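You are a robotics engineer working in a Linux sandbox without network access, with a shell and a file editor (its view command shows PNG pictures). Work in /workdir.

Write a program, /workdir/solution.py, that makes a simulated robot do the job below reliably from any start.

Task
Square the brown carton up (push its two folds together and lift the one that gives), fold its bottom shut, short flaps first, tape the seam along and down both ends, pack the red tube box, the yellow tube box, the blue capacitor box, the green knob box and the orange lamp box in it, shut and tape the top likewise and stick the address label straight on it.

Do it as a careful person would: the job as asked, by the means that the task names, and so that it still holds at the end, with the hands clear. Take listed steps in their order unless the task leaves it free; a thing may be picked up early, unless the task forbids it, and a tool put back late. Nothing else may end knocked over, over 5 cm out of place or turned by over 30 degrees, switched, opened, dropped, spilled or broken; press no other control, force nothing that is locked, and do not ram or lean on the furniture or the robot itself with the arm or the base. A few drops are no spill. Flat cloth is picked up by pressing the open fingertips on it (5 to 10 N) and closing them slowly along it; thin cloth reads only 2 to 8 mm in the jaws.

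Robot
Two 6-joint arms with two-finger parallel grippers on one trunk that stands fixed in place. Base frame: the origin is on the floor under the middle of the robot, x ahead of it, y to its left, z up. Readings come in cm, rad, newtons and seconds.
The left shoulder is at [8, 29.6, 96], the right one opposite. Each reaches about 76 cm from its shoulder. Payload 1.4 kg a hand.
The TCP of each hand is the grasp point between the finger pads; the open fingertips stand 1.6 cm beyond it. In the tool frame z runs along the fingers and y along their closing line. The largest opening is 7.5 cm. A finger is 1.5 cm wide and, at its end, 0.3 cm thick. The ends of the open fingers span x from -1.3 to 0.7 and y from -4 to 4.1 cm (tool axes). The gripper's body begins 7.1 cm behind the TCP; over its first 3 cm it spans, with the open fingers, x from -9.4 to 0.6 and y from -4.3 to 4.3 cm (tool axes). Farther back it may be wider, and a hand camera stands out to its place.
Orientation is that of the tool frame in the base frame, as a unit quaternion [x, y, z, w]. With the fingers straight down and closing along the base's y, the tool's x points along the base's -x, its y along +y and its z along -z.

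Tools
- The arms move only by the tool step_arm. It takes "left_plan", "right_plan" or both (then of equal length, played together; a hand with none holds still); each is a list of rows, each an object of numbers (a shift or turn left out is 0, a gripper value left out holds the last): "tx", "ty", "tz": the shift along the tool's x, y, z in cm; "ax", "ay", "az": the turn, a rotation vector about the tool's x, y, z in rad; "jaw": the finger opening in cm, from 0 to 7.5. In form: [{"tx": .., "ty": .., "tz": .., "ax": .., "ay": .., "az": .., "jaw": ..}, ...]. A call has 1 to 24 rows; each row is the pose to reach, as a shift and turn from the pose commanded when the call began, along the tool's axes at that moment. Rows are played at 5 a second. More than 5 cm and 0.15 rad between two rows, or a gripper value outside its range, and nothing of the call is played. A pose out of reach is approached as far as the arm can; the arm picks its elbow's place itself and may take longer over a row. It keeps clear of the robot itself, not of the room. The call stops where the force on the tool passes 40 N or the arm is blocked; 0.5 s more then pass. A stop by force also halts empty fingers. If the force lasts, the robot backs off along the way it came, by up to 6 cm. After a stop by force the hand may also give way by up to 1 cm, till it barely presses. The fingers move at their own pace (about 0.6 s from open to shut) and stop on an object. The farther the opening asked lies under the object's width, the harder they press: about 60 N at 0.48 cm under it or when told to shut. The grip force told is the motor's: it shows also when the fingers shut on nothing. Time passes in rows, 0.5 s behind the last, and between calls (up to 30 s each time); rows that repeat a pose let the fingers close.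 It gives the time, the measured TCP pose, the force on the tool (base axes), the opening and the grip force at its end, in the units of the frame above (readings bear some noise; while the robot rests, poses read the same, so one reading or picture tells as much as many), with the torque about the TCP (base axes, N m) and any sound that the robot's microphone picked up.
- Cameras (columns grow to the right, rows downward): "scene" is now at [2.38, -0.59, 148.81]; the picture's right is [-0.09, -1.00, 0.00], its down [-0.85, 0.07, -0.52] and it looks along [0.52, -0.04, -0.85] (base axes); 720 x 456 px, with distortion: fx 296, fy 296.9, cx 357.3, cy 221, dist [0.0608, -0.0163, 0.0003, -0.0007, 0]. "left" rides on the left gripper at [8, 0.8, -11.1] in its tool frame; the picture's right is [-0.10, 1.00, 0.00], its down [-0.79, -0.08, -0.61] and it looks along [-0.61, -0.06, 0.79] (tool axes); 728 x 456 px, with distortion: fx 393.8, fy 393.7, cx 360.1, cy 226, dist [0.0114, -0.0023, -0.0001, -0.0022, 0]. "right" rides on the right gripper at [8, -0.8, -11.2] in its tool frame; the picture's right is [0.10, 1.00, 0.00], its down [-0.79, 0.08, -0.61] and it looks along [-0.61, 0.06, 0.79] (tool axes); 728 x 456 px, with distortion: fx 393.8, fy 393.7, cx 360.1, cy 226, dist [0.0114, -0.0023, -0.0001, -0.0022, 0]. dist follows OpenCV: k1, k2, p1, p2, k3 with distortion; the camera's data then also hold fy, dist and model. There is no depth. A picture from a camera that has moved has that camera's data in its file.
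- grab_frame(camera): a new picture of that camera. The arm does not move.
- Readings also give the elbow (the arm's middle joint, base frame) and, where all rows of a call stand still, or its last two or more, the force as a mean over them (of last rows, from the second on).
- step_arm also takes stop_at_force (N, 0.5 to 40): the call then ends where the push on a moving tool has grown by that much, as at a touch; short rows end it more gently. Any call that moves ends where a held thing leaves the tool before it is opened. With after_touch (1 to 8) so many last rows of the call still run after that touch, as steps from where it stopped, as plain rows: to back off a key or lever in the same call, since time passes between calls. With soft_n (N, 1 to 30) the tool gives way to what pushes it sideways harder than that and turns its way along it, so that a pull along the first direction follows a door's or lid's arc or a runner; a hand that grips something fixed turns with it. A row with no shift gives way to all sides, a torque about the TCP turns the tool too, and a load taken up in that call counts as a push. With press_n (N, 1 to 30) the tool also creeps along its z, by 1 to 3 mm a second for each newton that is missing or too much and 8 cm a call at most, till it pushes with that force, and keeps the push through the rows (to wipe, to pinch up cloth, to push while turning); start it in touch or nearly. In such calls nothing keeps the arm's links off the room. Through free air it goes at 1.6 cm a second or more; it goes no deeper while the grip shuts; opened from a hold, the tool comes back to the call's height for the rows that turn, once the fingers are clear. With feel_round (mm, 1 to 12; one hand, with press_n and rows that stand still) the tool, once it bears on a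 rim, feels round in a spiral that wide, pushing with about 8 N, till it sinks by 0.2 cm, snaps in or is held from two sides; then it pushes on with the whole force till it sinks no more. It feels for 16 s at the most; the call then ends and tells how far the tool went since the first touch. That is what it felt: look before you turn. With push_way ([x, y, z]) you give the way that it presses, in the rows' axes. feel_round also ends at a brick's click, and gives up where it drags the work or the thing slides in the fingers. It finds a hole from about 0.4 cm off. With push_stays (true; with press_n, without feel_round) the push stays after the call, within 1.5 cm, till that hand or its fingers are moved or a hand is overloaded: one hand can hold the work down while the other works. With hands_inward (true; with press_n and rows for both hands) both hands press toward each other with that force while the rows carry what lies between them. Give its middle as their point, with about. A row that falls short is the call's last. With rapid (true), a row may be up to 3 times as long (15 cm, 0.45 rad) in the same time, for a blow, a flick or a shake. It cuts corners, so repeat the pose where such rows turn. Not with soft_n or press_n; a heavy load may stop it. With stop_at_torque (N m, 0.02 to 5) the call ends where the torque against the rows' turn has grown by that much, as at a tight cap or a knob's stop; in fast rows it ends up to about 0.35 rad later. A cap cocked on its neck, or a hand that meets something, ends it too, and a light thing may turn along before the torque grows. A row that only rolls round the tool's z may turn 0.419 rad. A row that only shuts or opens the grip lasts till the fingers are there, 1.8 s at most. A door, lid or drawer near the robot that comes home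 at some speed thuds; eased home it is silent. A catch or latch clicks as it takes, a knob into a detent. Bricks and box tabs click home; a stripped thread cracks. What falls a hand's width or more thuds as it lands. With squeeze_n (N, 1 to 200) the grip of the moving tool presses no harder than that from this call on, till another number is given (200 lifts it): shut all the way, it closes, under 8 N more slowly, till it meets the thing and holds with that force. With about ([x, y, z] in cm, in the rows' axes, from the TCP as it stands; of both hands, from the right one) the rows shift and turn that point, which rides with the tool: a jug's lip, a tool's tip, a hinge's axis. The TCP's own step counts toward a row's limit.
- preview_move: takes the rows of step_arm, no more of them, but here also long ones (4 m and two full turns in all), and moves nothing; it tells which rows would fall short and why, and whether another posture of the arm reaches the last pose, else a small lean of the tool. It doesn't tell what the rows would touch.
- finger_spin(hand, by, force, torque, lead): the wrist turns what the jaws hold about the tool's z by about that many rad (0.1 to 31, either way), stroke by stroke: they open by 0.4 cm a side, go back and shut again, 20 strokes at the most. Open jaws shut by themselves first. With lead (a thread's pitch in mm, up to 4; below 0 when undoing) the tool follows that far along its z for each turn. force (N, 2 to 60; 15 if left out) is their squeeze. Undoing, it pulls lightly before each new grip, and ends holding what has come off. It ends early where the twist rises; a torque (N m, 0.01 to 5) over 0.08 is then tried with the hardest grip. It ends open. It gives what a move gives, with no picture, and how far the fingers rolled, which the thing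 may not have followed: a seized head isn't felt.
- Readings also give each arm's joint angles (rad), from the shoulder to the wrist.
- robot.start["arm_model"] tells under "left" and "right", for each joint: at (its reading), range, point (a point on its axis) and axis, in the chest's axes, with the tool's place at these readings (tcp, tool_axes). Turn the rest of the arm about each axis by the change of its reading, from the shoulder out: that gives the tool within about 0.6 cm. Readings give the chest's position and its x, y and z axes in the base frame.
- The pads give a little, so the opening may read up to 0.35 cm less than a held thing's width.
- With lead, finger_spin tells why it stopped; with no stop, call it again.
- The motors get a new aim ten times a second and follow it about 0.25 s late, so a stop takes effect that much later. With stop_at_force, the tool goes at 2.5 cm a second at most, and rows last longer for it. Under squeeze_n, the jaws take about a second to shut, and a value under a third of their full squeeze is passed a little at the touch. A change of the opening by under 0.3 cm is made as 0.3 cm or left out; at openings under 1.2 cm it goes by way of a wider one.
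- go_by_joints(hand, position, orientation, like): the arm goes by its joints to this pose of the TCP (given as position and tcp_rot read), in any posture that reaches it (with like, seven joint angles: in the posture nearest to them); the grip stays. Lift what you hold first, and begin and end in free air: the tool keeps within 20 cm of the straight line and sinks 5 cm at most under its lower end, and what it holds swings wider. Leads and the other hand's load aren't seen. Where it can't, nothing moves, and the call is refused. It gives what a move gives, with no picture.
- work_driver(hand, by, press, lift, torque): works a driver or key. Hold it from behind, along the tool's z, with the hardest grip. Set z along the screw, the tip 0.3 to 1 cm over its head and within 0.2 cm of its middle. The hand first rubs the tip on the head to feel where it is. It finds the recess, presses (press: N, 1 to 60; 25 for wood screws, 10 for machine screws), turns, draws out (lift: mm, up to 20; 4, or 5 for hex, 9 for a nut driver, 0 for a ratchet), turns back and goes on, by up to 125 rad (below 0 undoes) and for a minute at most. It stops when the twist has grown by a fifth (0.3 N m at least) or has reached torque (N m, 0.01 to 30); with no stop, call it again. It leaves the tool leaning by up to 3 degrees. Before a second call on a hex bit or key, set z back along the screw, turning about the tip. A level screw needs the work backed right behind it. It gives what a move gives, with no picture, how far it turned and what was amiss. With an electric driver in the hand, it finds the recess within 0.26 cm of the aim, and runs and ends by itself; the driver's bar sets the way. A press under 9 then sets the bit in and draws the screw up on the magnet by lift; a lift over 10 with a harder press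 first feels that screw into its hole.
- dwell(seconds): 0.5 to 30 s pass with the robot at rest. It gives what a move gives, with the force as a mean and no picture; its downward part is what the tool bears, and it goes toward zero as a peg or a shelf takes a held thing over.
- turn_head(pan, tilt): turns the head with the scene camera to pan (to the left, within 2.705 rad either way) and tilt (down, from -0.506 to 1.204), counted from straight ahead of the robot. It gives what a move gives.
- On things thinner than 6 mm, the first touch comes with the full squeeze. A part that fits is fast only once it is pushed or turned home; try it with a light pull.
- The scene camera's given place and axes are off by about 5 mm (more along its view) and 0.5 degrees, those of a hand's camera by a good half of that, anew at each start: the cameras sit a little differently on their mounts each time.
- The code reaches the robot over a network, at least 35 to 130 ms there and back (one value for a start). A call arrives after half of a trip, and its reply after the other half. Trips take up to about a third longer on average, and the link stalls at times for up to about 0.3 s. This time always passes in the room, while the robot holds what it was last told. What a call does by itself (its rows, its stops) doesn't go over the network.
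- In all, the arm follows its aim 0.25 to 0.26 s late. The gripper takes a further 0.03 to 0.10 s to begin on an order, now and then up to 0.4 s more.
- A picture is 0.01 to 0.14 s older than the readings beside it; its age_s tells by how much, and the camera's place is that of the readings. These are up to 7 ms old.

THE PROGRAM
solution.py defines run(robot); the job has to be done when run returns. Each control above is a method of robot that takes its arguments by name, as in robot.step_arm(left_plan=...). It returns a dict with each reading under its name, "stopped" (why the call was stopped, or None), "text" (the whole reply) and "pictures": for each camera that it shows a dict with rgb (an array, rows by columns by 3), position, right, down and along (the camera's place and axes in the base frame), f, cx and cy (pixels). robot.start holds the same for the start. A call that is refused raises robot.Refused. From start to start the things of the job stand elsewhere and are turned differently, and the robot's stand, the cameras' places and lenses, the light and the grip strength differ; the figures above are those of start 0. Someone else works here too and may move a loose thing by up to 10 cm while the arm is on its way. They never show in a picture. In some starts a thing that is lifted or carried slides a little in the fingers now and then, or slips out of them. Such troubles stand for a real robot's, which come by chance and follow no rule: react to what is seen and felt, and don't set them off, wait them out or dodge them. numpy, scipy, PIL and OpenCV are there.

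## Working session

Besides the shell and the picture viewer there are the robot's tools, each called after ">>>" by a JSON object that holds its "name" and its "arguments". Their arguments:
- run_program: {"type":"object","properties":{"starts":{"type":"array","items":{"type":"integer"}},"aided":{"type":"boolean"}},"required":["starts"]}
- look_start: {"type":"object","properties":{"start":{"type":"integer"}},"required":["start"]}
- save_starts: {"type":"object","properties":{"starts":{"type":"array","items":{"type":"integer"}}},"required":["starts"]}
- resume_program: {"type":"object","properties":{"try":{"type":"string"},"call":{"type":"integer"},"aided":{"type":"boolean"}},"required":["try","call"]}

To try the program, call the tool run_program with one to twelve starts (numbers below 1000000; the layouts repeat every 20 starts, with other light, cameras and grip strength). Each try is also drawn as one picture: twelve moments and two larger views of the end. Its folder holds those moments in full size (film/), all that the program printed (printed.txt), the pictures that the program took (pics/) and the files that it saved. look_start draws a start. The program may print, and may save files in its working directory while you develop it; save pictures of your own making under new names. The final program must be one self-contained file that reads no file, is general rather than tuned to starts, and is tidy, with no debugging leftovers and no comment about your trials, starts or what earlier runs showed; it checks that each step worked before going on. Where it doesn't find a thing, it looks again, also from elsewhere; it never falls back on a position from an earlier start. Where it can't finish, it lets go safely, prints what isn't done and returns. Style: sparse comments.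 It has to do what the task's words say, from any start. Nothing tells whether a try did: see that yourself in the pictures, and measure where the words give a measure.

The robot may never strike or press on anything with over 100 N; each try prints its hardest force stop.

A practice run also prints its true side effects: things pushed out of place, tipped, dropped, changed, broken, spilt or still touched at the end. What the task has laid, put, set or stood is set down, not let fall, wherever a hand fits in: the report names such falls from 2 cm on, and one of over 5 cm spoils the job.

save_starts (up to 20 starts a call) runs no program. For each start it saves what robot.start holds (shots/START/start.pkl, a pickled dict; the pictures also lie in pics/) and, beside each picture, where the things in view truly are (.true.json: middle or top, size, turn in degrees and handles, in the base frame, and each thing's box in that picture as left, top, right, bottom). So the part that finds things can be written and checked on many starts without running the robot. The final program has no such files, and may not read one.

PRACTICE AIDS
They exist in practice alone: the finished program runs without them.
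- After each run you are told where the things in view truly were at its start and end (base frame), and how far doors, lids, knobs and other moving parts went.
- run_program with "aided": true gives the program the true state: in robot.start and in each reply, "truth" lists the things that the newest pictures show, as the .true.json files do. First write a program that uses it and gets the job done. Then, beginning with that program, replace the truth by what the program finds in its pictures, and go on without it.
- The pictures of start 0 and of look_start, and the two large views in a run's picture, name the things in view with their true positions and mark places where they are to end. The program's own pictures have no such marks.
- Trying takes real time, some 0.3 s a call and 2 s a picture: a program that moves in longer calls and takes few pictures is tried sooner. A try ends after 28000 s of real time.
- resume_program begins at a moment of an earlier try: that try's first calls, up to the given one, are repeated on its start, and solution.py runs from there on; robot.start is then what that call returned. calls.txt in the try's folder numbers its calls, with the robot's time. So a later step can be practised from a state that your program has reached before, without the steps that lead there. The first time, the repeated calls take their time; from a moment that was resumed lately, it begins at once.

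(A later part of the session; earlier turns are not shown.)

```bash
cd /workdir && cat src/a_geom.py src/b_arm.py
```

```text
import copy
from dataclasses import dataclass, replace

import cv2
import numpy as np
from scipy.ndimage import map_coordinates
from scipy.optimize import least_squares
from scipy.spatial.transform import Rotation

X, Y, Z = np.eye(3)
DOWN = np.diag([-1.0, 1.0, -1.0])
TIP = 1.6
TABLE = 74.0


class Failed(Exception):
    pass


def vec(*v):
    return np.array(v, float)


def unit(v):
    return np.asarray(v, float) / np.linalg.norm(v)


def turn(v):
    return Rotation.from_rotvec(v).as_matrix()


def rotvec(R):
    return Rotation.from_matrix(R).as_rotvec()


def rx(deg):
    c, s = np.cos(np.radians(deg)), np.sin(np.radians(deg))
    return np.array([[1, 0, 0], [0, c, -s], [0, s, c]])


def ry(deg):
    c, s = np.cos(np.radians(deg)), np.sin(np.radians(deg))
    return np.array([[c, 0, s], [0, 1, 0], [-s, 0, c]])


def rz(deg):
    c, s = np.cos(np.radians(deg)), np.sin(np.radians(deg))
    return np.array([[c, -s, 0], [s, c, 0], [0, 0, 1]])


def axes(z, x=None, y=None):
    """Frame with this z and the nearest x or y."""
    z = unit(z)
    if x is not None:
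        y = unit(np.cross(z, x))
    x = unit(np.cross(y, z))
    return np.column_stack([x, np.cross(z, x), z])


def wrap(deg, period=360):
    return (deg + period / 2) % period - period / 2


def tip(point, R):
    """Tool pose that puts the fingertips at a point."""
    return np.asarray(point, float) - TIP * R[:, 2], R


def compose(a, b):
    return a[0] + a[1] @ b[0], a[1] @ b[1]


def inverse(pose):
    return -pose[1].T @ pose[0], pose[1].T


def raised(pose, cm):
    return pose[0] + cm * Z, pose[1]


def blend(a, b, share):
    return a[0] + (b[0] - a[0]) * share, turn(rotvec(b[1] @ a[1].T) * share) @ a[1]


def heading(R):
    return np.degrees(np.arctan2(R[1, 0], R[0, 0]))


def block(x, y, yaw, half_x, half_y, height=0):
    """An upright block on the table: centre, axes and half sizes."""
    return vec(x, y, TABLE + height / 2), rz(yaw), vec(half_x, half_y, height / 2)


def apart(a, b):
    """Gap between two blocks, seen from above."""
    (P, R, h), (Q, S, k) = a, b
    ways = np.vstack([unit(v * vec(1, 1, 0)) for v in (R[:, 0], R[:, 1], S[:, 0], S[:, 1])])
    return (np.abs(ways @ (P - Q)) - np.abs(ways @ R) @ h - np.abs(ways @ S) @ k).max()


def cuboid(xs, ys, zs):
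    return np.array([[x, y, z] for x in xs for y in ys for z in zs], float)


def cylinder(x, y, radius, zs):
    return np.array([[x + radius * np.cos(a), y + radius * np.sin(a), z] for a in np.arange(24) * np.pi / 12 for z in zs])


def placed(pose, points):
    return pose[0] + points @ pose[1].T


def around(pose, points):
    """The block round some points of a pose's frame."""
    low, high = points.min(0), points.max(0)
    return placed(pose, (low + high) / 2), pose[1], (high - low) / 2


def corners_of(solid):
    return placed(solid, cuboid(*zip(-solid[2], solid[2])))


def steps(a, b, n):
    """n values from a (left out) to b."""
    return list(np.linspace(a, b, n + 1)[1:])


# ---------------------------------------------------------------- arms

UPPER, FORE, BEND, WRIST = 26.4, 25.225, 0.2404, 7.38
HAND = vec(4.4, 0, 16.68)
LIMITS = np.array([[-2.58, 3.01], [-1.53, 2.05], [0.45, 3.05], [-1.535, 1.535], [0.04, 3.10], [-2.059, 2.059]])
SPARE = 0.035
FRICTION = np.radians([0.38, 1.35, 1.0, 1.15, 1.25, 1.15])
DROOP = np.radians([0, -0.15, -0.2, 0, 0, 0])
STIFFNESS = vec(80, 80, 80, 10, 10, 10)
FINGER = np.array([[-0.3, 0.2, 0.9, 0.8], [-1.3, 0.4, -1.3, 1.6], [-1.5, 0.6, -4, 1.9], [-4.8, 0.6, -4.5, 1.9]])
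PALM = np.array([[x, y, -8, 2.4] for x in (-1.4, -7.4) for y in (-2.4, 2.4)] + [[-4.4, 0, -12, 3.3], [-4.4, 0, -15, 3.3]]
                + [[9, 0, -12.3, 2.3], [5, 0, -13, 1.4], [1.5, 0, -13, 1.4]])
HOME = vec(0, -0.6, 1.9, 0.6, 1.57, 0)


class Arm:
    """Joint angles are as read; poses are true ones, that is, corrected by offset and bias."""

    def __init__(self, side):
        self.side = side
        self.sign = -1 if side == 'left' else 1
        self.base = vec(6, -30 * self.sign, 96)
        self.offset, self.bias = np.zeros(6), np.zeros(3)
        self.trim = np.zeros(6)
        self.way = np.zeros(6)
        self.load = self.weight = self.cargo = None
        self.busy = False
        self.held = np.zeros((0, 4))

    def chain(self, q):
        s, d = self.sign, np.degrees(q)
        R1 = rz(s * d[0])
        shoulder = self.base + 2 * R1[:, 0]
        elbow = shoulder + UPPER * R1 @ ry(d[1])[:, 2]
        pitch = elbow + FORE * R1 @ ry(d[1] + d[2] - np.degrees(BEND))[:, 2]
        R4 = R1 @ ry(d[1] + d[2] + d[3])
        wrist = pitch + WRIST * R4[:, 2]
        R = R4 @ rx(s * (d[4] - 90)) @ rz(s * d[5])
        points = np.array([self.base, shoulder, elbow, pitch, wrist, wrist])
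        spins = np.array([s * Z, R1[:, 1], R1[:, 1], R1[:, 1], s * R4[:, 0], s * R[:, 2]])
        return wrist + R @ HAND, R, points, spins

    def pose(self, q=None):
        P, R = self.chain((self.q if q is None else q) + self.offset)[:2]
        return P + self.bias, R

    def solve(self, P, R):
        """Joints for a pose and their least distance from a limit (negative: out of reach)."""
        s = self.sign
        w = P - R @ HAND - self.base - self.bias
        yaw = np.arctan2(w[1], w[0])
        M = rz(-np.degrees(yaw)) @ R
        lean = np.arctan2(M[0, 2], M[2, 2])
        r, h = np.hypot(w[0], w[1]) - 2 - WRIST * np.sin(lean), w[2] - WRIST * np.cos(lean)
        c = (r * r + h * h - UPPER ** 2 - FORE ** 2) / (2 * UPPER * FORE)
        bend = np.arccos(np.clip(c, -1, 1))
        q2 = np.arctan2(r, h) - np.arctan2(FORE * np.sin(bend), UPPER + FORE * np.cos(bend))
        q4 = wrap(lean - q2 - bend - BEND, 2 * np.pi)
        q = vec(s * yaw, q2, bend + BEND, q4, np.pi / 2 - s * np.arcsin(np.clip(M[1, 2], -1, 1)),
                s * np.arctan2(M[1, 0], M[1, 1])) - self.offset
        return q, min((q - LIMITS[:, 0]).min(), (LIMITS[:, 1] - q).min()) - max(0, c - 1)

    def joints(self, P, R):
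        """Joints for a pose; at a limit the fingertips keep their place and the hand leans a little."""
        q, room = self.solve(P, R)
        if room > SPARE:
            return q

        def miss(q):
            P1, R1 = self.pose(q)
            return np.r_[P1 - P + TIP * (R1 - R)[:, 2], 3 * rotvec(R1 @ R.T)]
        low, high = LIMITS[:, 0] + SPARE, LIMITS[:, 1] - SPARE
        fit = least_squares(miss, np.clip(q, low + 1e-6, high - 1e-6), bounds=(low, high), ftol=1e-4)
        if np.linalg.norm(fit.fun) > 0.6:
            raise Failed(f'the {self.side} hand cannot reach {np.round(P)}')
        return fit.x

    def balls(self, q):
        """Centres and radii of balls that cover the arm and what it holds."""
        P, R, (_, _, elbow, pitch, wrist, _), spins = self.chain(q + self.offset)
        fingers = [FINGER * vec(1, s, 1, 1) + vec(0, s * self.width / 2, 0, 0) for s in (-1, 1)]
        hand = np.vstack(fingers + [PALM, self.held])
        knee = pitch + turn(BEND * spins[2]) @ (elbow - pitch)
        motor = -self.sign * spins[4]
        links = np.vstack([elbow, np.linspace(knee, pitch, 6), (pitch + wrist) / 2 + 3 * motor, np.linspace(wrist, wrist + 6 * motor, 3)])
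        return np.vstack([P + hand[:, :3] @ R.T, links]) + self.bias, np.r_[hand[:, 3], [4.5] * 7, [3.6] * 4]

    def hand(self, swing, lean, roll=0):
        """Leans the fingers forward, swings them inward and rolls them, mirrored for the two arms."""
        return rz(self.sign * swing) @ ry(-lean) @ rz(self.sign * roll) @ DOWN

    def yielding(self, q, force, point):
        """How far the joints give while the tool exerts a force at a point of its own frame."""
        P, R, points, spins = self.chain(q + self.offset)
        return (np.cross(P + R @ point - points, force) * spins).sum(1) / 100 / STIFFNESS

    def command(self, q):
        """Motor aim that brings the joints to q against friction and load."""
        step = q - self.goal
        self.way = np.where(np.abs(step) > 5e-4, np.sign(step), self.way)
        self.goal = q
        aim = q + FRICTION * self.way + DROOP + self.trim
        for load in (self.load, self.weight):
            if load is not None:
                aim = aim + self.yielding(q, *load)
        return np.clip(aim, LIMITS[:, 0] - vec(0, 0, 0.1, 0, 0, 0), LIMITS[:, 1])

    def read(self, reply):
        k = self.side + '_'
        self.q = np.delete(reply[k + 'joint angles'], 2)
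        self.force = np.array(reply[k + 'contact_force'])
        self.width = reply[k + 'grip_width']

    def rest(self):
        self.aim, self.goal = self.q.copy(), self.q.copy()
        self.way, self.trim = np.zeros(6), np.zeros(6)

    @property
    def target(self):
        return self.pose(self.goal)

    @property
    def tip(self):
        P, R = self.pose()
        return P + TIP * R[:, 2]


class Body:
    def __init__(self, robot):
        self.robot = robot
        self.left, self.right = self.arms = Arm('left'), Arm('right')
        self.room = {'platform': (vec(0, 0, 80), np.eye(3), vec(17.5, 43.5, 6.3)),
                     'mast': (vec(-3, 0, 125), np.eye(3), vec(4, 4, 40)),
                     'table': (vec(60, 0, TABLE - 10), np.eye(3), vec(50, 70, 10))}
        self.heard = ''
        self.note(robot.start)
        for arm in self.arms:
            arm.rest()

    def note(self, reply):
        for arm in self.arms:
            arm.read(reply)
        self.heard += ''.join(line for line in reply['text'].splitlines() if line.startswith('heard'))
        return reply

    def drive(self, aims, jaws=None, **options):
        """Plays lists of motor aims."""
        n = max(map(len, aims.values()))
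        rows = {arm: [arm.aim] for arm in aims}
        for k in range(n):
            ends = {arm: (rows[arm][-1], a[min(k, len(a) - 1)]) for arm, a in aims.items()}
            parts = 1
            for arm, (a, b) in ends.items():
                (P0, R0), (P1, R1) = arm.chain(a)[:2], arm.chain(b)[:2]
                parts = max(parts, int(np.linalg.norm(P1 - P0) / 4.7) + 1,
                            int(np.linalg.norm(rotvec(R0.T @ R1)) / 0.143) + 1)
            for arm, (a, b) in ends.items():
                rows[arm] += steps(a, b, parts)
        for first in range(1, len(next(iter(rows.values()))), 24):
            plans = {}
            for arm, qs in rows.items():
                start = inverse(arm.chain(arm.aim)[:2])
                plan = plans[arm.side + '_plan'] = []
                for q in qs[first:first + 24]:
                    P, R = compose(start, arm.chain(q)[:2])
                    plan.append(dict(zip(('tx', 'ty', 'tz', 'ax', 'ay', 'az'), np.r_[P, rotvec(R)].tolist())))
                    if jaws and arm in jaws:
                        plan[-1]['jaw'] = float(jaws[arm])
                    arm.aim = q
            stopped = self.note(self.robot.step_arm(**plans, **options))['stopped']
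            if stopped:
                for arm in self.arms:
                    arm.rest()
                raise Failed(stopped)

    def track(self, frames, jaws=None, at=vec(0, 0, TIP), **options):
        """Plays one frame a row; a frame gives for each arm a pose and the force to exert at a tool point."""
        joints = [{arm: arm.joints(*pose) for arm, (pose, _) in frame.items()} for frame in frames]
        aims = {arm: [] for arm in frames[0]}
        for frame, qs in zip(frames, joints):
            for arm, (_, force) in frame.items():
                arm.load = None if force is None else (force, at)
                aims[arm].append(arm.command(qs[arm]))
        self.drive(aims, jaws, **options)

    def glide(self, goals, speed=2.0, jaws=None, **options):
        """Straight lines to poses, at about speed cm a row and without any force."""
        starts = {arm: arm.target for arm in goals}
        n = 1 + int(max(max(np.linalg.norm(goals[arm][0] - P) / speed,
                            np.linalg.norm(rotvec(goals[arm][1] @ R.T)) / min(0.12, 0.06 * speed))
                        for arm, (P, R) in starts.items()))
        self.track([{arm: (blend(starts[arm], goals[arm], s), None) for arm in goals} for s in steps(0, 1, n)],
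                   jaws, **options)

    def move(self, arm, *poses, **options):
        for pose in poses:
            self.glide({arm: pose}, **options)

    def shift(self, arm, by, **options):
        P, R = arm.target
        self.glide({arm: (P + by, R)}, **options)

    def press(self, forces, rows=5, at=vec(0, 0, TIP)):
        """Changes the forces that the hands exert where they stand."""
        old = {arm: arm.load[0] if arm.load else np.zeros(3) for arm in forces}
        self.track([{arm: (arm.target, old[arm] + (force - old[arm]) * s) for arm, force in forces.items()}
                    for s in steps(0, 1, rows)], at=at)

    def settle(self, *arms, rounds=2):
        """Removes what is left of the joints' lag, in free air."""
        for _ in range(rounds):
            aims = {}
            for arm in arms:
                miss = arm.goal - arm.q
                off = np.abs(miss) > np.radians([0.08, 0.12, 0.12, 0.25, 0.3, 0.6])
                if off.any():
                    arm.trim = arm.trim + miss * off * np.where(miss * arm.way < 0, 0.5, 1)
                    arm.way = np.where(off, np.sign(miss), arm.way)
                    aims[arm] = [arm.command(arm.goal)]
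            if aims:
                self.drive(aims)

    def jaws(self, openings, **options):
        self.drive({arm: [arm.aim] for arm in openings}, openings, **options)

    def wait(self, seconds):
        self.note(self.robot.dwell(seconds=seconds))

    def gauge(self, arm, without=()):
        """A function that tells how far the arm is from everything else at given joints."""
        centres, frames, halves = map(np.array, zip(*(v for k, v in self.room.items() if k not in without)))
        other = self.left if arm is self.right else self.right
        others, sizes = other.balls(other.goal)

        def clearance(q):
            points, radii = arm.balls(q)
            d = np.abs((points - centres[:, None]) @ frames) - halves[:, None]
            to_blocks = np.linalg.norm(np.maximum(d, 0), axis=2) + np.minimum(d.max(2), 0)
            to_other = np.linalg.norm(points - others[:, None], axis=2) - sizes[:, None]
            return (np.vstack([to_blocks, to_other]) - radii).min()
        return clearance

    def route(self, arm, goal):
        """Joint angles along a clear way to the goal."""
        clearance, start = self.gauge(arm), arm.goal
        first, last = clearance(start), clearance(goal)

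        def line(a, b):
            return steps(a, b, int(np.abs(b - a) @ vec(12, 11, 9, 7, 6, 5)) + 1)

        def clear(q):
            return clearance(q) > min(3, first - 0.3 + 4 * np.abs(q - start).sum(), last - 0.3 + 4 * np.abs(q - goal).sum())

        rng = np.random.default_rng(0)
        for spread in (0, 0.15, 0.3, 0.3, 0.5, 0.5, 0.8, 0.8):
            ways = []
            for k in range(150 if spread else 1):
                vias = np.array([start, goal] if k % 2 else [(start + goal) / 2])
                vias = np.clip(vias + spread * rng.normal(size=vias.shape) * vec(0.6, 0.7, 0.8, 1, 1, 1),
                               LIMITS[:, 0] + 0.12, LIMITS[:, 1] - 0.12)
                stops = [start, *vias, goal]
                if all(map(clear, vias)):
                    ways.append([q for a, b in zip(stops, stops[1:]) for q in line(a, b)])
            for way in sorted(ways, key=len):
                if all(map(clear, way[1::3] + way[2::3] + way[::3])):
                    return way
        raise Failed(f'no clear way for the {arm.side} arm')

    def travel(self, arm, goal, jaw=None):
        """Takes an arm to a pose or to joint angles, round whatever is in the way."""
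        goal = arm.joints(*goal) if isinstance(goal, tuple) else goal
        arm.trim, arm.load = np.zeros(6), None
        if jaw is not None and jaw < arm.width - 0.3:
            self.jaws({arm: jaw})
        if np.abs(goal - arm.goal).max() > 1e-3:
            self.drive({arm: [arm.command(q) for q in self.route(arm, goal)]})
        if jaw is not None and jaw > arm.width + 0.3:
            self.jaws({arm: jaw})

    def jump(self, arm, q):
        """Goes by joints, which also fixes the commanded pose absolutely."""
        P, R = arm.chain(q)[:2]
        self.note(self.robot.go_by_joints(hand=arm.side, position=P.tolist(), like=np.insert(q, 2, 0).tolist(),
                                          orientation=Rotation.from_matrix(R).as_quat().tolist()))
        arm.rest()
        arm.aim = q.copy()
```

```bash
cd /workdir && sed -n 1,430p src/d_job.py
```

```text
# ---------------------------------------------------------------- the job

FLOOR = TABLE + 0.8
LANES = -2.4, 3
PACKING_TILTS, ALL_TILTS = (25, 15), (25, 15, 0, 35, 45, -10)
ROLLER, GUN_WEIGHT = vec(10.35, -6.1, 0), vec(-0.8, -1, 0)
GUN_BALLS = np.array([[0, 0, 0, 5.6], [6.7, -4.8, 0, 2.8], [10.2, -5.4, 0, 3]] + [[x, -2.8, 0, 1.8] for x in (-17.5, -14.5, -11.5)])
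TAPING_GRIP = vec(-7.7, -2.8, -0.4), ry(-15) @ rz(180) @ DOWN
TURNING_GRIP = vec(-9.3, -2.8, -0.3), ry(-20) @ DOWN
LABEL_GRIP = tip(vec(-3.7, 0, 0), ry(-65) @ rz(-90) @ DOWN)
LABEL_PLACE = -3.8
BULK = {'gun': {'gun': cuboid([-18.8, 5], [-5, 5], [-2.9, 3.1]), 'roller': cuboid([4, 11.8], [-7.4, -2.5], [-2.9, 3.1])},
        'label': {'label': cuboid([-5.7, 5.7], [-3.8, 3.8], [-0.3, 0.3]), 'feeder': cuboid([-2.7, 12.6], [-5.3, 5.3], [-7.5, 1.5])},
        'paper': {'paper': cuboid([-6.2, 6.2], [-6.2, 6.2], [0, 30])},
        **{name: {name: cuboid(*zip(-size / 2, size / 2))} for name, size in BOXES.items()}}


def standoff(pose):
    """Where a hand sees what it would take at this pose."""
    return compose(pose, (vec(3.5, 0, -9), np.eye(3)))


def approach(pose):
    return [standoff(pose), raised(pose, 3.5), pose]


class Job:
    def __init__(self, body, sight):
        self.body, self.sight = body, sight
        self.left, self.right = self.arms = body.arms
        self.room, self.poses = body.room, sight.poses
        self.unpacked, self.intrusions = list(BOXES), {}
        self.piles = {arm: [0, 0] for arm in self.arms}
        self.carton = self.bench = self.edges = self.gun_home = None

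    # ---- getting about

    def rate(self, arm, way, without=()):
        """How well a list of poses is within reach and clear of the room: 1.2 at best, bad below 0."""
        solved = [arm.solve(*pose) for pose in way]
        reach = np.degrees(min(room for _, room in solved)) / 8
        return reach - 100 if reach < 0.3 else min(1.2, reach, *map(self.body.gauge(arm, without), [q for q, _ in solved]))

    def best(self, arm, options, way, without=()):
        """The option whose way rates best, the earlier of equals."""
        most, choice = -np.inf, None
        for k, option in enumerate(options):
            if most < 1.2 - 0.005 * k and (rating := self.rate(arm, way(option), without) - 0.005 * k) > most:
                most, choice = rating, option
        return choice

    def rest(self, *arms):
        for arm in arms or self.arms:
            if not arm.busy:
                self.body.travel(arm, HOME)

    def recover(self):
        """Lifts the hands, sets down what they carry and takes them out of the way; a hand on the seam stays."""
        for arm in self.arms:
            if arm.width < 0.8:
                self.drop_cargo(arm)
            if arm.busy:
                self.hold()
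            elif np.abs(arm.goal - HOME).max() > 0.2:
                self.body.shift(arm, 8 * unit(2 * Z - arm.target[1][:, 2]))
        for arm in self.arms:
            if arm.cargo:
                self.lay_gun(self.poses['gun']) if arm.cargo[0] == 'gun' else self.set_down(arm, [self.stage()])
        self.rest()

    def give_up(self):
        self.left.busy = False
        for _ in range(2):
            try:
                return self.recover()
            except (Failed, self.body.robot.Refused) as trouble:
                print(f'Cannot clear the hands: {trouble}')

    def drop_cargo(self, arm):
        arm.cargo, arm.weight, arm.held = None, None, arm.held[:0]

    def attempt(self, action, *args, tries=3):
        for _ in range(tries - 1):
            try:
                return action(*args)
            except Failed as trouble:
                print(f'Trying again: {trouble}')
                self.recover()
        return action(*args)

    # ---- knowing the room

    def note(self, name, pose=None):
        """Keeps a thing's pose, also as an obstacle."""
        pose = self.poses[name] = pose or self.poses[name]
        if name == 'label':
            pose = self.poses[name] = pose[0], rz(wrap(heading(pose[1]), 180))
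        self.room.update({part: around(pose, corners) for part, corners in BULK[name].items()})
        return pose

    def place(self, carton):
        self.carton, self.room['carton'] = carton, carton.block
        self.poses['carton'], self.sight.shapes['carton'] = carton.base, carton.shape

    def survey(self):
        body, room = self.body, self.room
        unknown = {'far': block(98, 0, 0, 50, 80, 31), 'low': block(50, 0, 0, 50, 80, 12), 'wall': block(0, 94, 0, 100, 50, 90)}
        room.update(unknown)
        body.note(body.robot.turn_head(pan=0, tilt=0.98))
        self.rest()
        views = self.sight.calibrate()
        for name in THINGS:
            if not (self.sight.spot(name, views) or self.sight.spot(name, self.sight.sweep())):
                raise Failed(f'the {name} is nowhere to be seen')
        del room['far'], room['low']
        x, y, _ = self.poses['table'][0]
        self.edges = x - TABLE_HALF[0], y + TABLE_HALF[1], y - TABLE_HALF[1]
        room['wall'] = block(0, self.edges[1] + 50, 0, 100, 50, 90)
        room['card'] = *compose(self.poses['card'], (vec(7.7, 0, 13.3), ry(30))), vec(0.8, 21.4, 15.4)
        for name in ('gun', 'paper', 'label', *BOXES):
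            self.note(name)
        self.place(self.sight.flat_carton(views))
        spots = [(x, y) for x in np.arange(41, 34, -1.0) for y in np.arange(0, -6, -1.0) if x > self.edges[0] + 10]
        self.bench = max(spots, key=lambda s: min(self.leeway(block(*s, 0, 14, 12.6)), 1.5) + 0.05 * (s[0] + s[1]))

    @property
    def aslant(self):
        """The carton's place and yaw at which the wrists can do the long flaps and the label."""
        return max(self.bench[0] - 1.5, 37), min(self.bench[1], -3), 19

    def leeway(self, zone):
        """Distance of a zone from the things that have to stay where they are."""
        P, R, _ = self.room['card']
        card = P - 10 * R[:, 2], R, vec(0.8, 21.4, 5.4)
        return min(apart(zone, other) for other in (card, self.room['label'], self.room['feeder'], self.room['paper']))

    def search(self, name):
        self.rest()
        if not self.sight.spot(name, self.sight.sweep()):
            raise Failed(f'the {name} is nowhere to be seen')
        return self.note(name)

    def look(self):
        """Measures the carton, with the hands out of the way."""
        self.rest()
        view = self.sight.shoot()
        for reach, swing in ((5, 20), (14, 60)):
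            carton, score = self.sight.carton(view, self.carton, reach, swing)
            if score > 0.4:
                break
        else:
            raise Failed(f'the carton is not {self.carton.stance} as it should be')
        self.place(carton)
        self.catch_up(view)
        return view

    def catch_up(self, view):
        """Notes the boxes that someone has moved."""
        for name in (name for name in self.unpacked if name in self.room):
            pose, score = self.sight.measure(name, view, 12)
            if score > 0.6 and np.linalg.norm(pose[0] - self.poses[name][0]) > 1.5:
                self.note(name, pose)

    def shows(self, view, carton):
        """Whether a view shows this state of the carton rather than the one last noted."""
        return self.sight.carton(view, carton)[1] > self.sight.carton(view, self.carton)[1]

    def reach_for(self, arm, name, grips, opening):
        """Looks at a thing from close by and brings the open hand round it; gives the grip taken."""
        body, without = self.body, ['table', *BULK[name]]
        for _ in range(5):
            before = self.poses[name]
            grip = self.best(arm, grips, lambda g: approach(compose(before, g)), without)
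            body.travel(arm, standoff(compose(before, grip)), jaw=7)
            if not self.sight.spot(name, [self.sight.shoot(arm)], 12):
                self.search(name)
                continue
            P, R = self.poses[name]
            pose = self.note(name, (P, before[1] @ rz(wrap(heading(R) - heading(before[1]), 360 if name == 'gun' else 180))))
            if np.linalg.norm(P - before[0]) < 2 and pose[1][:, 0] @ before[1][:, 0] > 0.98:
                break
        else:
            raise Failed(f'the {name} is not where it seemed to be')
        pose = compose(pose, grip)
        body.move(arm, (pose[0] - 4 * X @ self.poses[name][1].T, pose[1]) if name == 'label' else raised(pose, 3.5),
                  speed=1.5, jaws={arm: opening})
        body.settle(arm)
        body.move(arm, pose, speed=0.8)
        return grip

    def stroke(self, ways, force):
        """Sets closed fingertips down on something and draws it along lists of poses."""
        body = self.body
        for arm, way in ways.items():
            body.travel(arm, raised(way[0], 5), jaw=0)
        body.glide({arm: way[0] for arm, way in ways.items()}, speed=1)
        body.press({arm: -force * Z for arm in ways})
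        rows = [[(b, force * (0.5 * unit(b[0] - a[0] + 1e-6) - Z)) for a, b in zip(way, way[1:])] for way in ways.values()]
        body.track([dict(zip(ways, row)) for row in zip(*rows)])
        body.press({arm: 0 * Z for arm in ways}, 4)
        body.glide({arm: raised(way[-1], 5) for arm, way in ways.items()})

    # ---- squaring up

    def flat_way(self, goal):
        """The flat carton's way to a goal: it turns about its middle before, while or after it shifts."""
        start, middle = self.carton, sum(FOLDS) / 2 * Y
        ends = [placed(carton.base, middle) for carton in (start, goal)]
        n = 4 + int(np.linalg.norm(ends[1] - ends[0]) + abs(goal.yaw - start.yaw) / 3)
        ways = []
        for shifting, turning in (((0, 1), (0, 1)), ((0, 0.35), (0.25, 1)), ((0.5, 1), (0, 0.5))):
            ways.append([])
            for share in np.linspace(0, 1, n):
                yaw = np.interp(share, turning, (start.yaw, goal.yaw))
                x, y, _ = ends[0] + (ends[1] - ends[0]) * np.interp(share, shifting, (0, 1)) - rz(yaw) @ middle
                ways[-1].append(Carton('flat', x, y, yaw))
        return max(ways, key=lambda way: sum(min(self.leeway(carton.block), 1.5) for carton in way))

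    def lay_out(self):
        """Clears the bench and draws the flat carton onto it."""
        x, y = self.bench
        while x > 32.5 and self.leeway(block(x, y + 4, 0, 13.6, 16.3)) < 0.7:
            x -= 0.5
        goal = Carton('flat', x, y, 0)
        for _ in range(4):
            way = self.flat_way(goal)
            self.make_room([carton.block for carton in way[len(way) // 4::3] + [goal]] + [block(x, y - 31, 0, 7, 9)])
            self.look()
            if self.carton.near(goal, 1.5, 3):
                return self.fetch_far_boxes()
            way = self.flat_way(goal)

            def poses(arm, point):
                points = [placed(carton.base, vec(*point, 1.1)) for carton in way]
                return [tip(P, rz(np.degrees(np.arctan2(*(P - arm.base)[1::-1]))) @ ry(-6) @ DOWN) for P in points]
            ways = {}
            for arm in self.arms:
                points = [(a, sum(FOLDS) / 2 - arm.sign * b) for b in (17, 14, 11, 8, 5) for a in (0, -10, 10)]
                ways[arm] = poses(arm, self.best(arm, points, lambda point: poses(arm, point)[::2], ['carton', 'table']))
            self.stroke(ways, 8)
            self.place(goal)
            self.look()
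        raise Failed('the flat carton does not slide')

    def square_up(self):
        """Pushes the two folds together, lifts the right one and bends the corners past square, so that they stay."""
        body, left, right = self.body, self.left, self.right
        self.lay_out()
        c, (a, b) = self.carton, FOLDS
        W, grips = rz(c.yaw), {left: rx(-35) @ ry(-10) @ DOWN, right: rx(38) @ ry(-10) @ DOWN}

        def hand(arm, y, z, fy=0, fz=0):
            return compose(c.base, tip(vec(0, y, z), grips[arm])), W @ vec(0, fy, fz)

        def arc(angle, fy=0, fz=0):
            return hand(right, y + 17 * (1 - np.cos(np.radians(angle))), z + 17 * np.sin(np.radians(angle)) - 0.6, fy, fz)
        body.travel(left, hand(left, a + 1.7, 6)[0], jaw=0)
        body.travel(right, hand(right, b - 1.7, 6)[0], jaw=0)
        body.track([{left: hand(left, a + 1.7, h), right: hand(right, b - 1.7, h)} for h in steps(6, 0.2, 7)])
        body.press({left: -3 * Z, right: -3 * Z}, 4)
        low, z = left.tip[2] - TABLE - 0.2, right.tip[2] - TABLE + 0.6
        body.glide({left: hand(left, a + 0.4, low)[0], right: hand(right, b - 1.7, z)[0]}, speed=0.4)
        body.settle(right)
        body.move(right, hand(right, b + 0.1, z)[0], speed=0.4)
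        body.press({left: W @ vec(0, -6, -6), right: W @ vec(0, 6, 0)})
        y = placed(inverse(c.base), right.tip)[1]
        body.track([{right: hand(right, b + 0.1, z + h, 6)} for h in steps(0, 2, 5)])
        body.press({left: W @ vec(0, -9, -7), right: W @ vec(0, 14, 0)})
        frames = []
        for angle in steps(7.5, 85, 31):
            _, fy, fz = unit(vec(0, a, 0) - placed(inverse(c.base), arc(angle)[0][0])) * np.interp(angle, [8, 30], [14, 6])
            frames.append({left: hand(left, a + 0.4, low, -0.7 * fy, -4), right: arc(angle, fy, fz)})
        body.track(frames)
        body.press({left: W @ vec(0, -2, -4), right: W @ vec(0, 2.5, -8)})
        body.press({left: 0 * Z})
        self.place(Carton('lying', c.x, c.y, c.yaw))
        body.move(left, hand(left, a + 4, 4)[0], speed=0.7)
        body.move(left, hand(left, a + 10, 16)[0])
        self.rest(left)
        body.track([{right: arc(angle, force / 4 * (angle < 120), -force)} for angle, force in zip(steps(85, 144, 22), steps(9, 3.5, 22))])
        body.wait(4)
        body.track([{right: arc(angle)} for angle in steps(144, 50, 27)])
        body.shift(right, W @ vec(0, -5, 3), speed=0.8)
        self.rest()
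        view = self.sight.shoot()
        if self.shows(view, c):
            self.place(c)
            raise Failed('the carton is still flat')
        self.look()

    # ---- moving the carton

    def flank(self, arm, cartons, depth):
        """How an open hand leans against its end of the carton."""
        options = [ry(pitch) @ rx(arm.sign * lean) @ rz(roll) @ DOWN for roll in (-90, 90) for lean in (45, 35) for pitch in (0, -8)]
        return self.best(arm, options, lambda R: [c.at(vec(0, -arm.sign * (LONG + 3), depth), R) for c in cartons], ['carton'])

    def slide(self, goal):
        """Takes the carton between both open hands and slides it."""
        body, start = self.body, self.carton
        depth = -3.5 if start.stance == 'inverted' else -2.5
        grips = {arm: self.flank(arm, (start, goal), depth) for arm in self.arms}

        def hands(carton, gap, force=0, up=0):
            return {arm: carton.push(vec(0, -arm.sign * (LONG + 0.2 + gap), depth + up), R, arm.sign * force * Y)
                    for arm, R in grips.items()}
        for arm, (pose, _) in hands(start, 4, up=4).items():
            body.travel(arm, pose, jaw=6)
        n = 3 + int(np.linalg.norm(goal.middle - start.middle) + abs(goal.yaw - start.yaw) / 3)
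        body.track([hands(start, g, up=max(0, 2 * g - 4)) for g in steps(4, 0, 8)] + [hands(start, 0, f) for f in steps(0, 8, 4)]
                   + [hands(start.toward(goal, s), 0, 8) for s in steps(0, 1, n)]
                   + [hands(goal, 0, f) for f in steps(8, 0, 4)] + [hands(goal, g, up=g) for g in steps(0, 4, 5)])
        self.place(goal)
        self.look()

    def bring(self, x, y, yaw, cm, degrees):
        goal = replace(self.carton, x=x, y=y, yaw=yaw)
        for _ in range(3):
            if not self.carton.near(goal, cm, degrees):
                self.slide(goal)
        if not self.carton.near(goal, cm + 2, degrees + 5):
            raise Failed('the carton does not slide')

    def spin(self, by):
        """One clockwise stroke with a fingertip at each of two opposite corners."""
        body, start = self.body, self.carton
        normal = wrap(start.yaw + 67, 90) - 67
        wall, half = (SHORT, LONG) if abs(wrap(normal - start.yaw, 180)) < 45 else (LONG, SHORT)
        by = min(by, normal + 117)
        drift = vec(self.aslant[0] + 1, self.bench[1]) - start.middle[:2]
        drift *= min(1, by / 25 / max(np.linalg.norm(drift), 0.1))
        goal = replace(start, x=start.x + drift[0], y=start.y + drift[1], yaw=start.yaw - by)

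        def pose(arm, R, share, gap=0, up=0):
            frame = start.toward(goal, share).frame[0], rz(normal - by * share)
            return compose(frame, tip(vec(arm.sign * (wall + 0.7 + gap), -arm.sign * (half - 3.2), up - 2.5), R))
        options = {self.right: [rz(a) @ ry(-b) @ rz(c) @ DOWN for a, b, c in ((105, 45, 0), (105, 40, -30), (90, 30, -30))],
                   self.left: [rz(a) @ ry(-b) @ rz(c) @ DOWN for a, b, c in ((45, 45, 0), (60, 40, 0), (30, 50, -30), (45, 40, 30), (45, 30, 0), (45, 20, 0))]}
        grips = {arm: self.best(arm, Rs, lambda R: [pose(arm, R, s, 2.5 * (s in (0, 1))) for s in np.linspace(0, 1, 7)], ['carton'])
                 for arm, Rs in options.items()}

        def hands(*args):
            return {arm: (pose(arm, R, *args), None) for arm, R in grips.items()}
        for arm, (P, _) in hands(0, 2.5, 5).items():
            body.travel(arm, P, jaw=0)
        body.track([hands(0, 2.5, z) for z in steps(5, 0, 4)] + [hands(0, g) for g in steps(2.5, 0, 4)]
                   + [hands(s) for s in steps(0, 1, 2 + int(by / 3.5))]
                   + [hands(1, g) for g in steps(0, 2, 3)] + [hands(1, 2, z) for z in steps(0, 5, 4)])
        self.place(goal)
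        self.look()

    def turn_round(self, yaw):
        """Half a turn on the table; the carton's frame is then turned back, to about this yaw."""
        for _ in range(6):
            if self.carton.yaw + 180 < yaw + 12:
                return self.place(replace(self.carton, yaw=self.carton.yaw + 180))
            self.spin(self.carton.yaw + 183 - yaw)
        raise Failed('the carton does not turn')

    def tumble(self, stance, flaps, pitch, grip):
        """Lifts the carton between both hands at grip (ahead of, above its middle) and rolls it by pitch."""
        self.make_room()
        body, start, goal = self.body, self.carton, Carton(stance, *self.bench, 0, flaps)
        ends = (start.middle + rz(start.yaw) @ vec(grip[0], 0, grip[1]), goal.middle + ry(pitch) @ vec(grip[0], 0, grip[1]))
        high = max(ends[0][2], ends[1][2]) + (4.5 if 'inverted' in (start.stance, stance) else 4)

        def hands(way, share, gap=0, force=0, z=None, weight=0):
            carton = start.toward(goal, way)
            W = rz(carton.yaw)
            point = carton.middle + W @ ry(pitch * share) @ vec(grip[0], 0, grip[1])
            point[2] = (ends[int(share)][2] if z is None else z) + max(0, 2 * gap - 3)
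            return {arm: (tip(point - arm.sign * (LONG + 0.2 + gap) * W[:, 1],
                              W @ ry(middle + pitch * (share - 0.5)) @ rx(arm.sign * (78 - 2 * gap)) @ rz(-arm.sign * 90) @ DOWN),
                          arm.sign * force * W[:, 1] + weight * Z) for arm in self.arms}

        def carried(s):
            return hands(np.interp(s, [0.04, 0.3], [0, 1]), np.interp(s, [0.12, 0.88], [0, 1]), 0, 10, weight=1.3,
                         z=np.interp(s, [0, 0.28, 0.72, 1], [ends[0][2], high, high, ends[1][2] + 1]))
        reach = {}
        for middle in range(-42, -13, 4):
            reach[middle] = sum(min(arm.solve(*pose)[1] - 0.15, 0) for s in np.linspace(0, 1, 9) for arm, (pose, _) in carried(s).items())
        middle = max(reach, key=lambda m: reach[m] - 1e-4 * abs(m + 30))
        for arm, (pose, _) in hands(0, 0, 3.5).items():
            body.travel(arm, pose, jaw=4)
        body.track([hands(0, 0, g) for g in steps(3.5, 0, 10)] + [hands(0, 0, 0, f) for f in steps(0, 10, 6)])
        floor = ends[1][2] - 0.3
        body.track([carried(s) for s in steps(0, 1, 38)] + [hands(1, 1, 0, 10, floor + u, u) for u in steps(1.3, 0, 5)])
        body.track([hands(1, 1, 0, f, floor) for f in steps(10, 0, 5)] + [hands(1, 1, g) for g in steps(0, 3.5, 7)])
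        self.place(goal)
        if self.shows(self.look(), start):
            self.place(start)
            self.look()
            raise Failed('the carton has not turned over')

    def turn_bottom_up(self):
        self.attempt(self.tumble, 'inverted', 4, 90, (0, 0))

    def stand_upright(self):
        self.attempt(self.tumble, 'lying', 0, -90, (0, -1.3))
        self.attempt(self.tumble, 'upright', 4, -90, (2.6, 2.5))

    # ---- boxes

    def box_grips(self, name, tilts):
        size = BOXES[name]
        return [(rz(flip) @ vec(along, 0, 2.4 - size[2] / 2), rz(flip) @ ry(-tilt) @ DOWN)
                for tilt in tilts for along in (0, -size[0] / 5, size[0] / 5) for flip in (0, 180)]

    def room_to_grip(self, arm, name, pose, tilts):
        arm.width, width = min(BOXES[name][1] + 2.2, 7.5), arm.width
        rating = max(self.rate(arm, approach(compose(pose, grip)), [name, 'table']) for grip in self.box_grips(name, tilts))
        arm.width = width
        return rating

    def packable(self, arm, name, pose):
        """How well a box can be taken from this pose once the carton stands upright."""
        self.room['upright'] = Carton('upright', *self.bench, 0, 4).block
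        rating = self.room_to_grip(arm, name, pose, PACKING_TILTS)
        del self.room['upright']
        return rating

    def arm_for(self, name, tilts):
        pose = self.poses[name]
        arm = max(self.arms, key=lambda a: min(self.room_to_grip(a, name, pose, tilts), 0.5) - 0.2 * a.sign * np.sign(pose[0][1] + 10))
        self.rest(self.right if arm is self.left else self.left)
        return arm

    def draw_out(self, arm, name):
```

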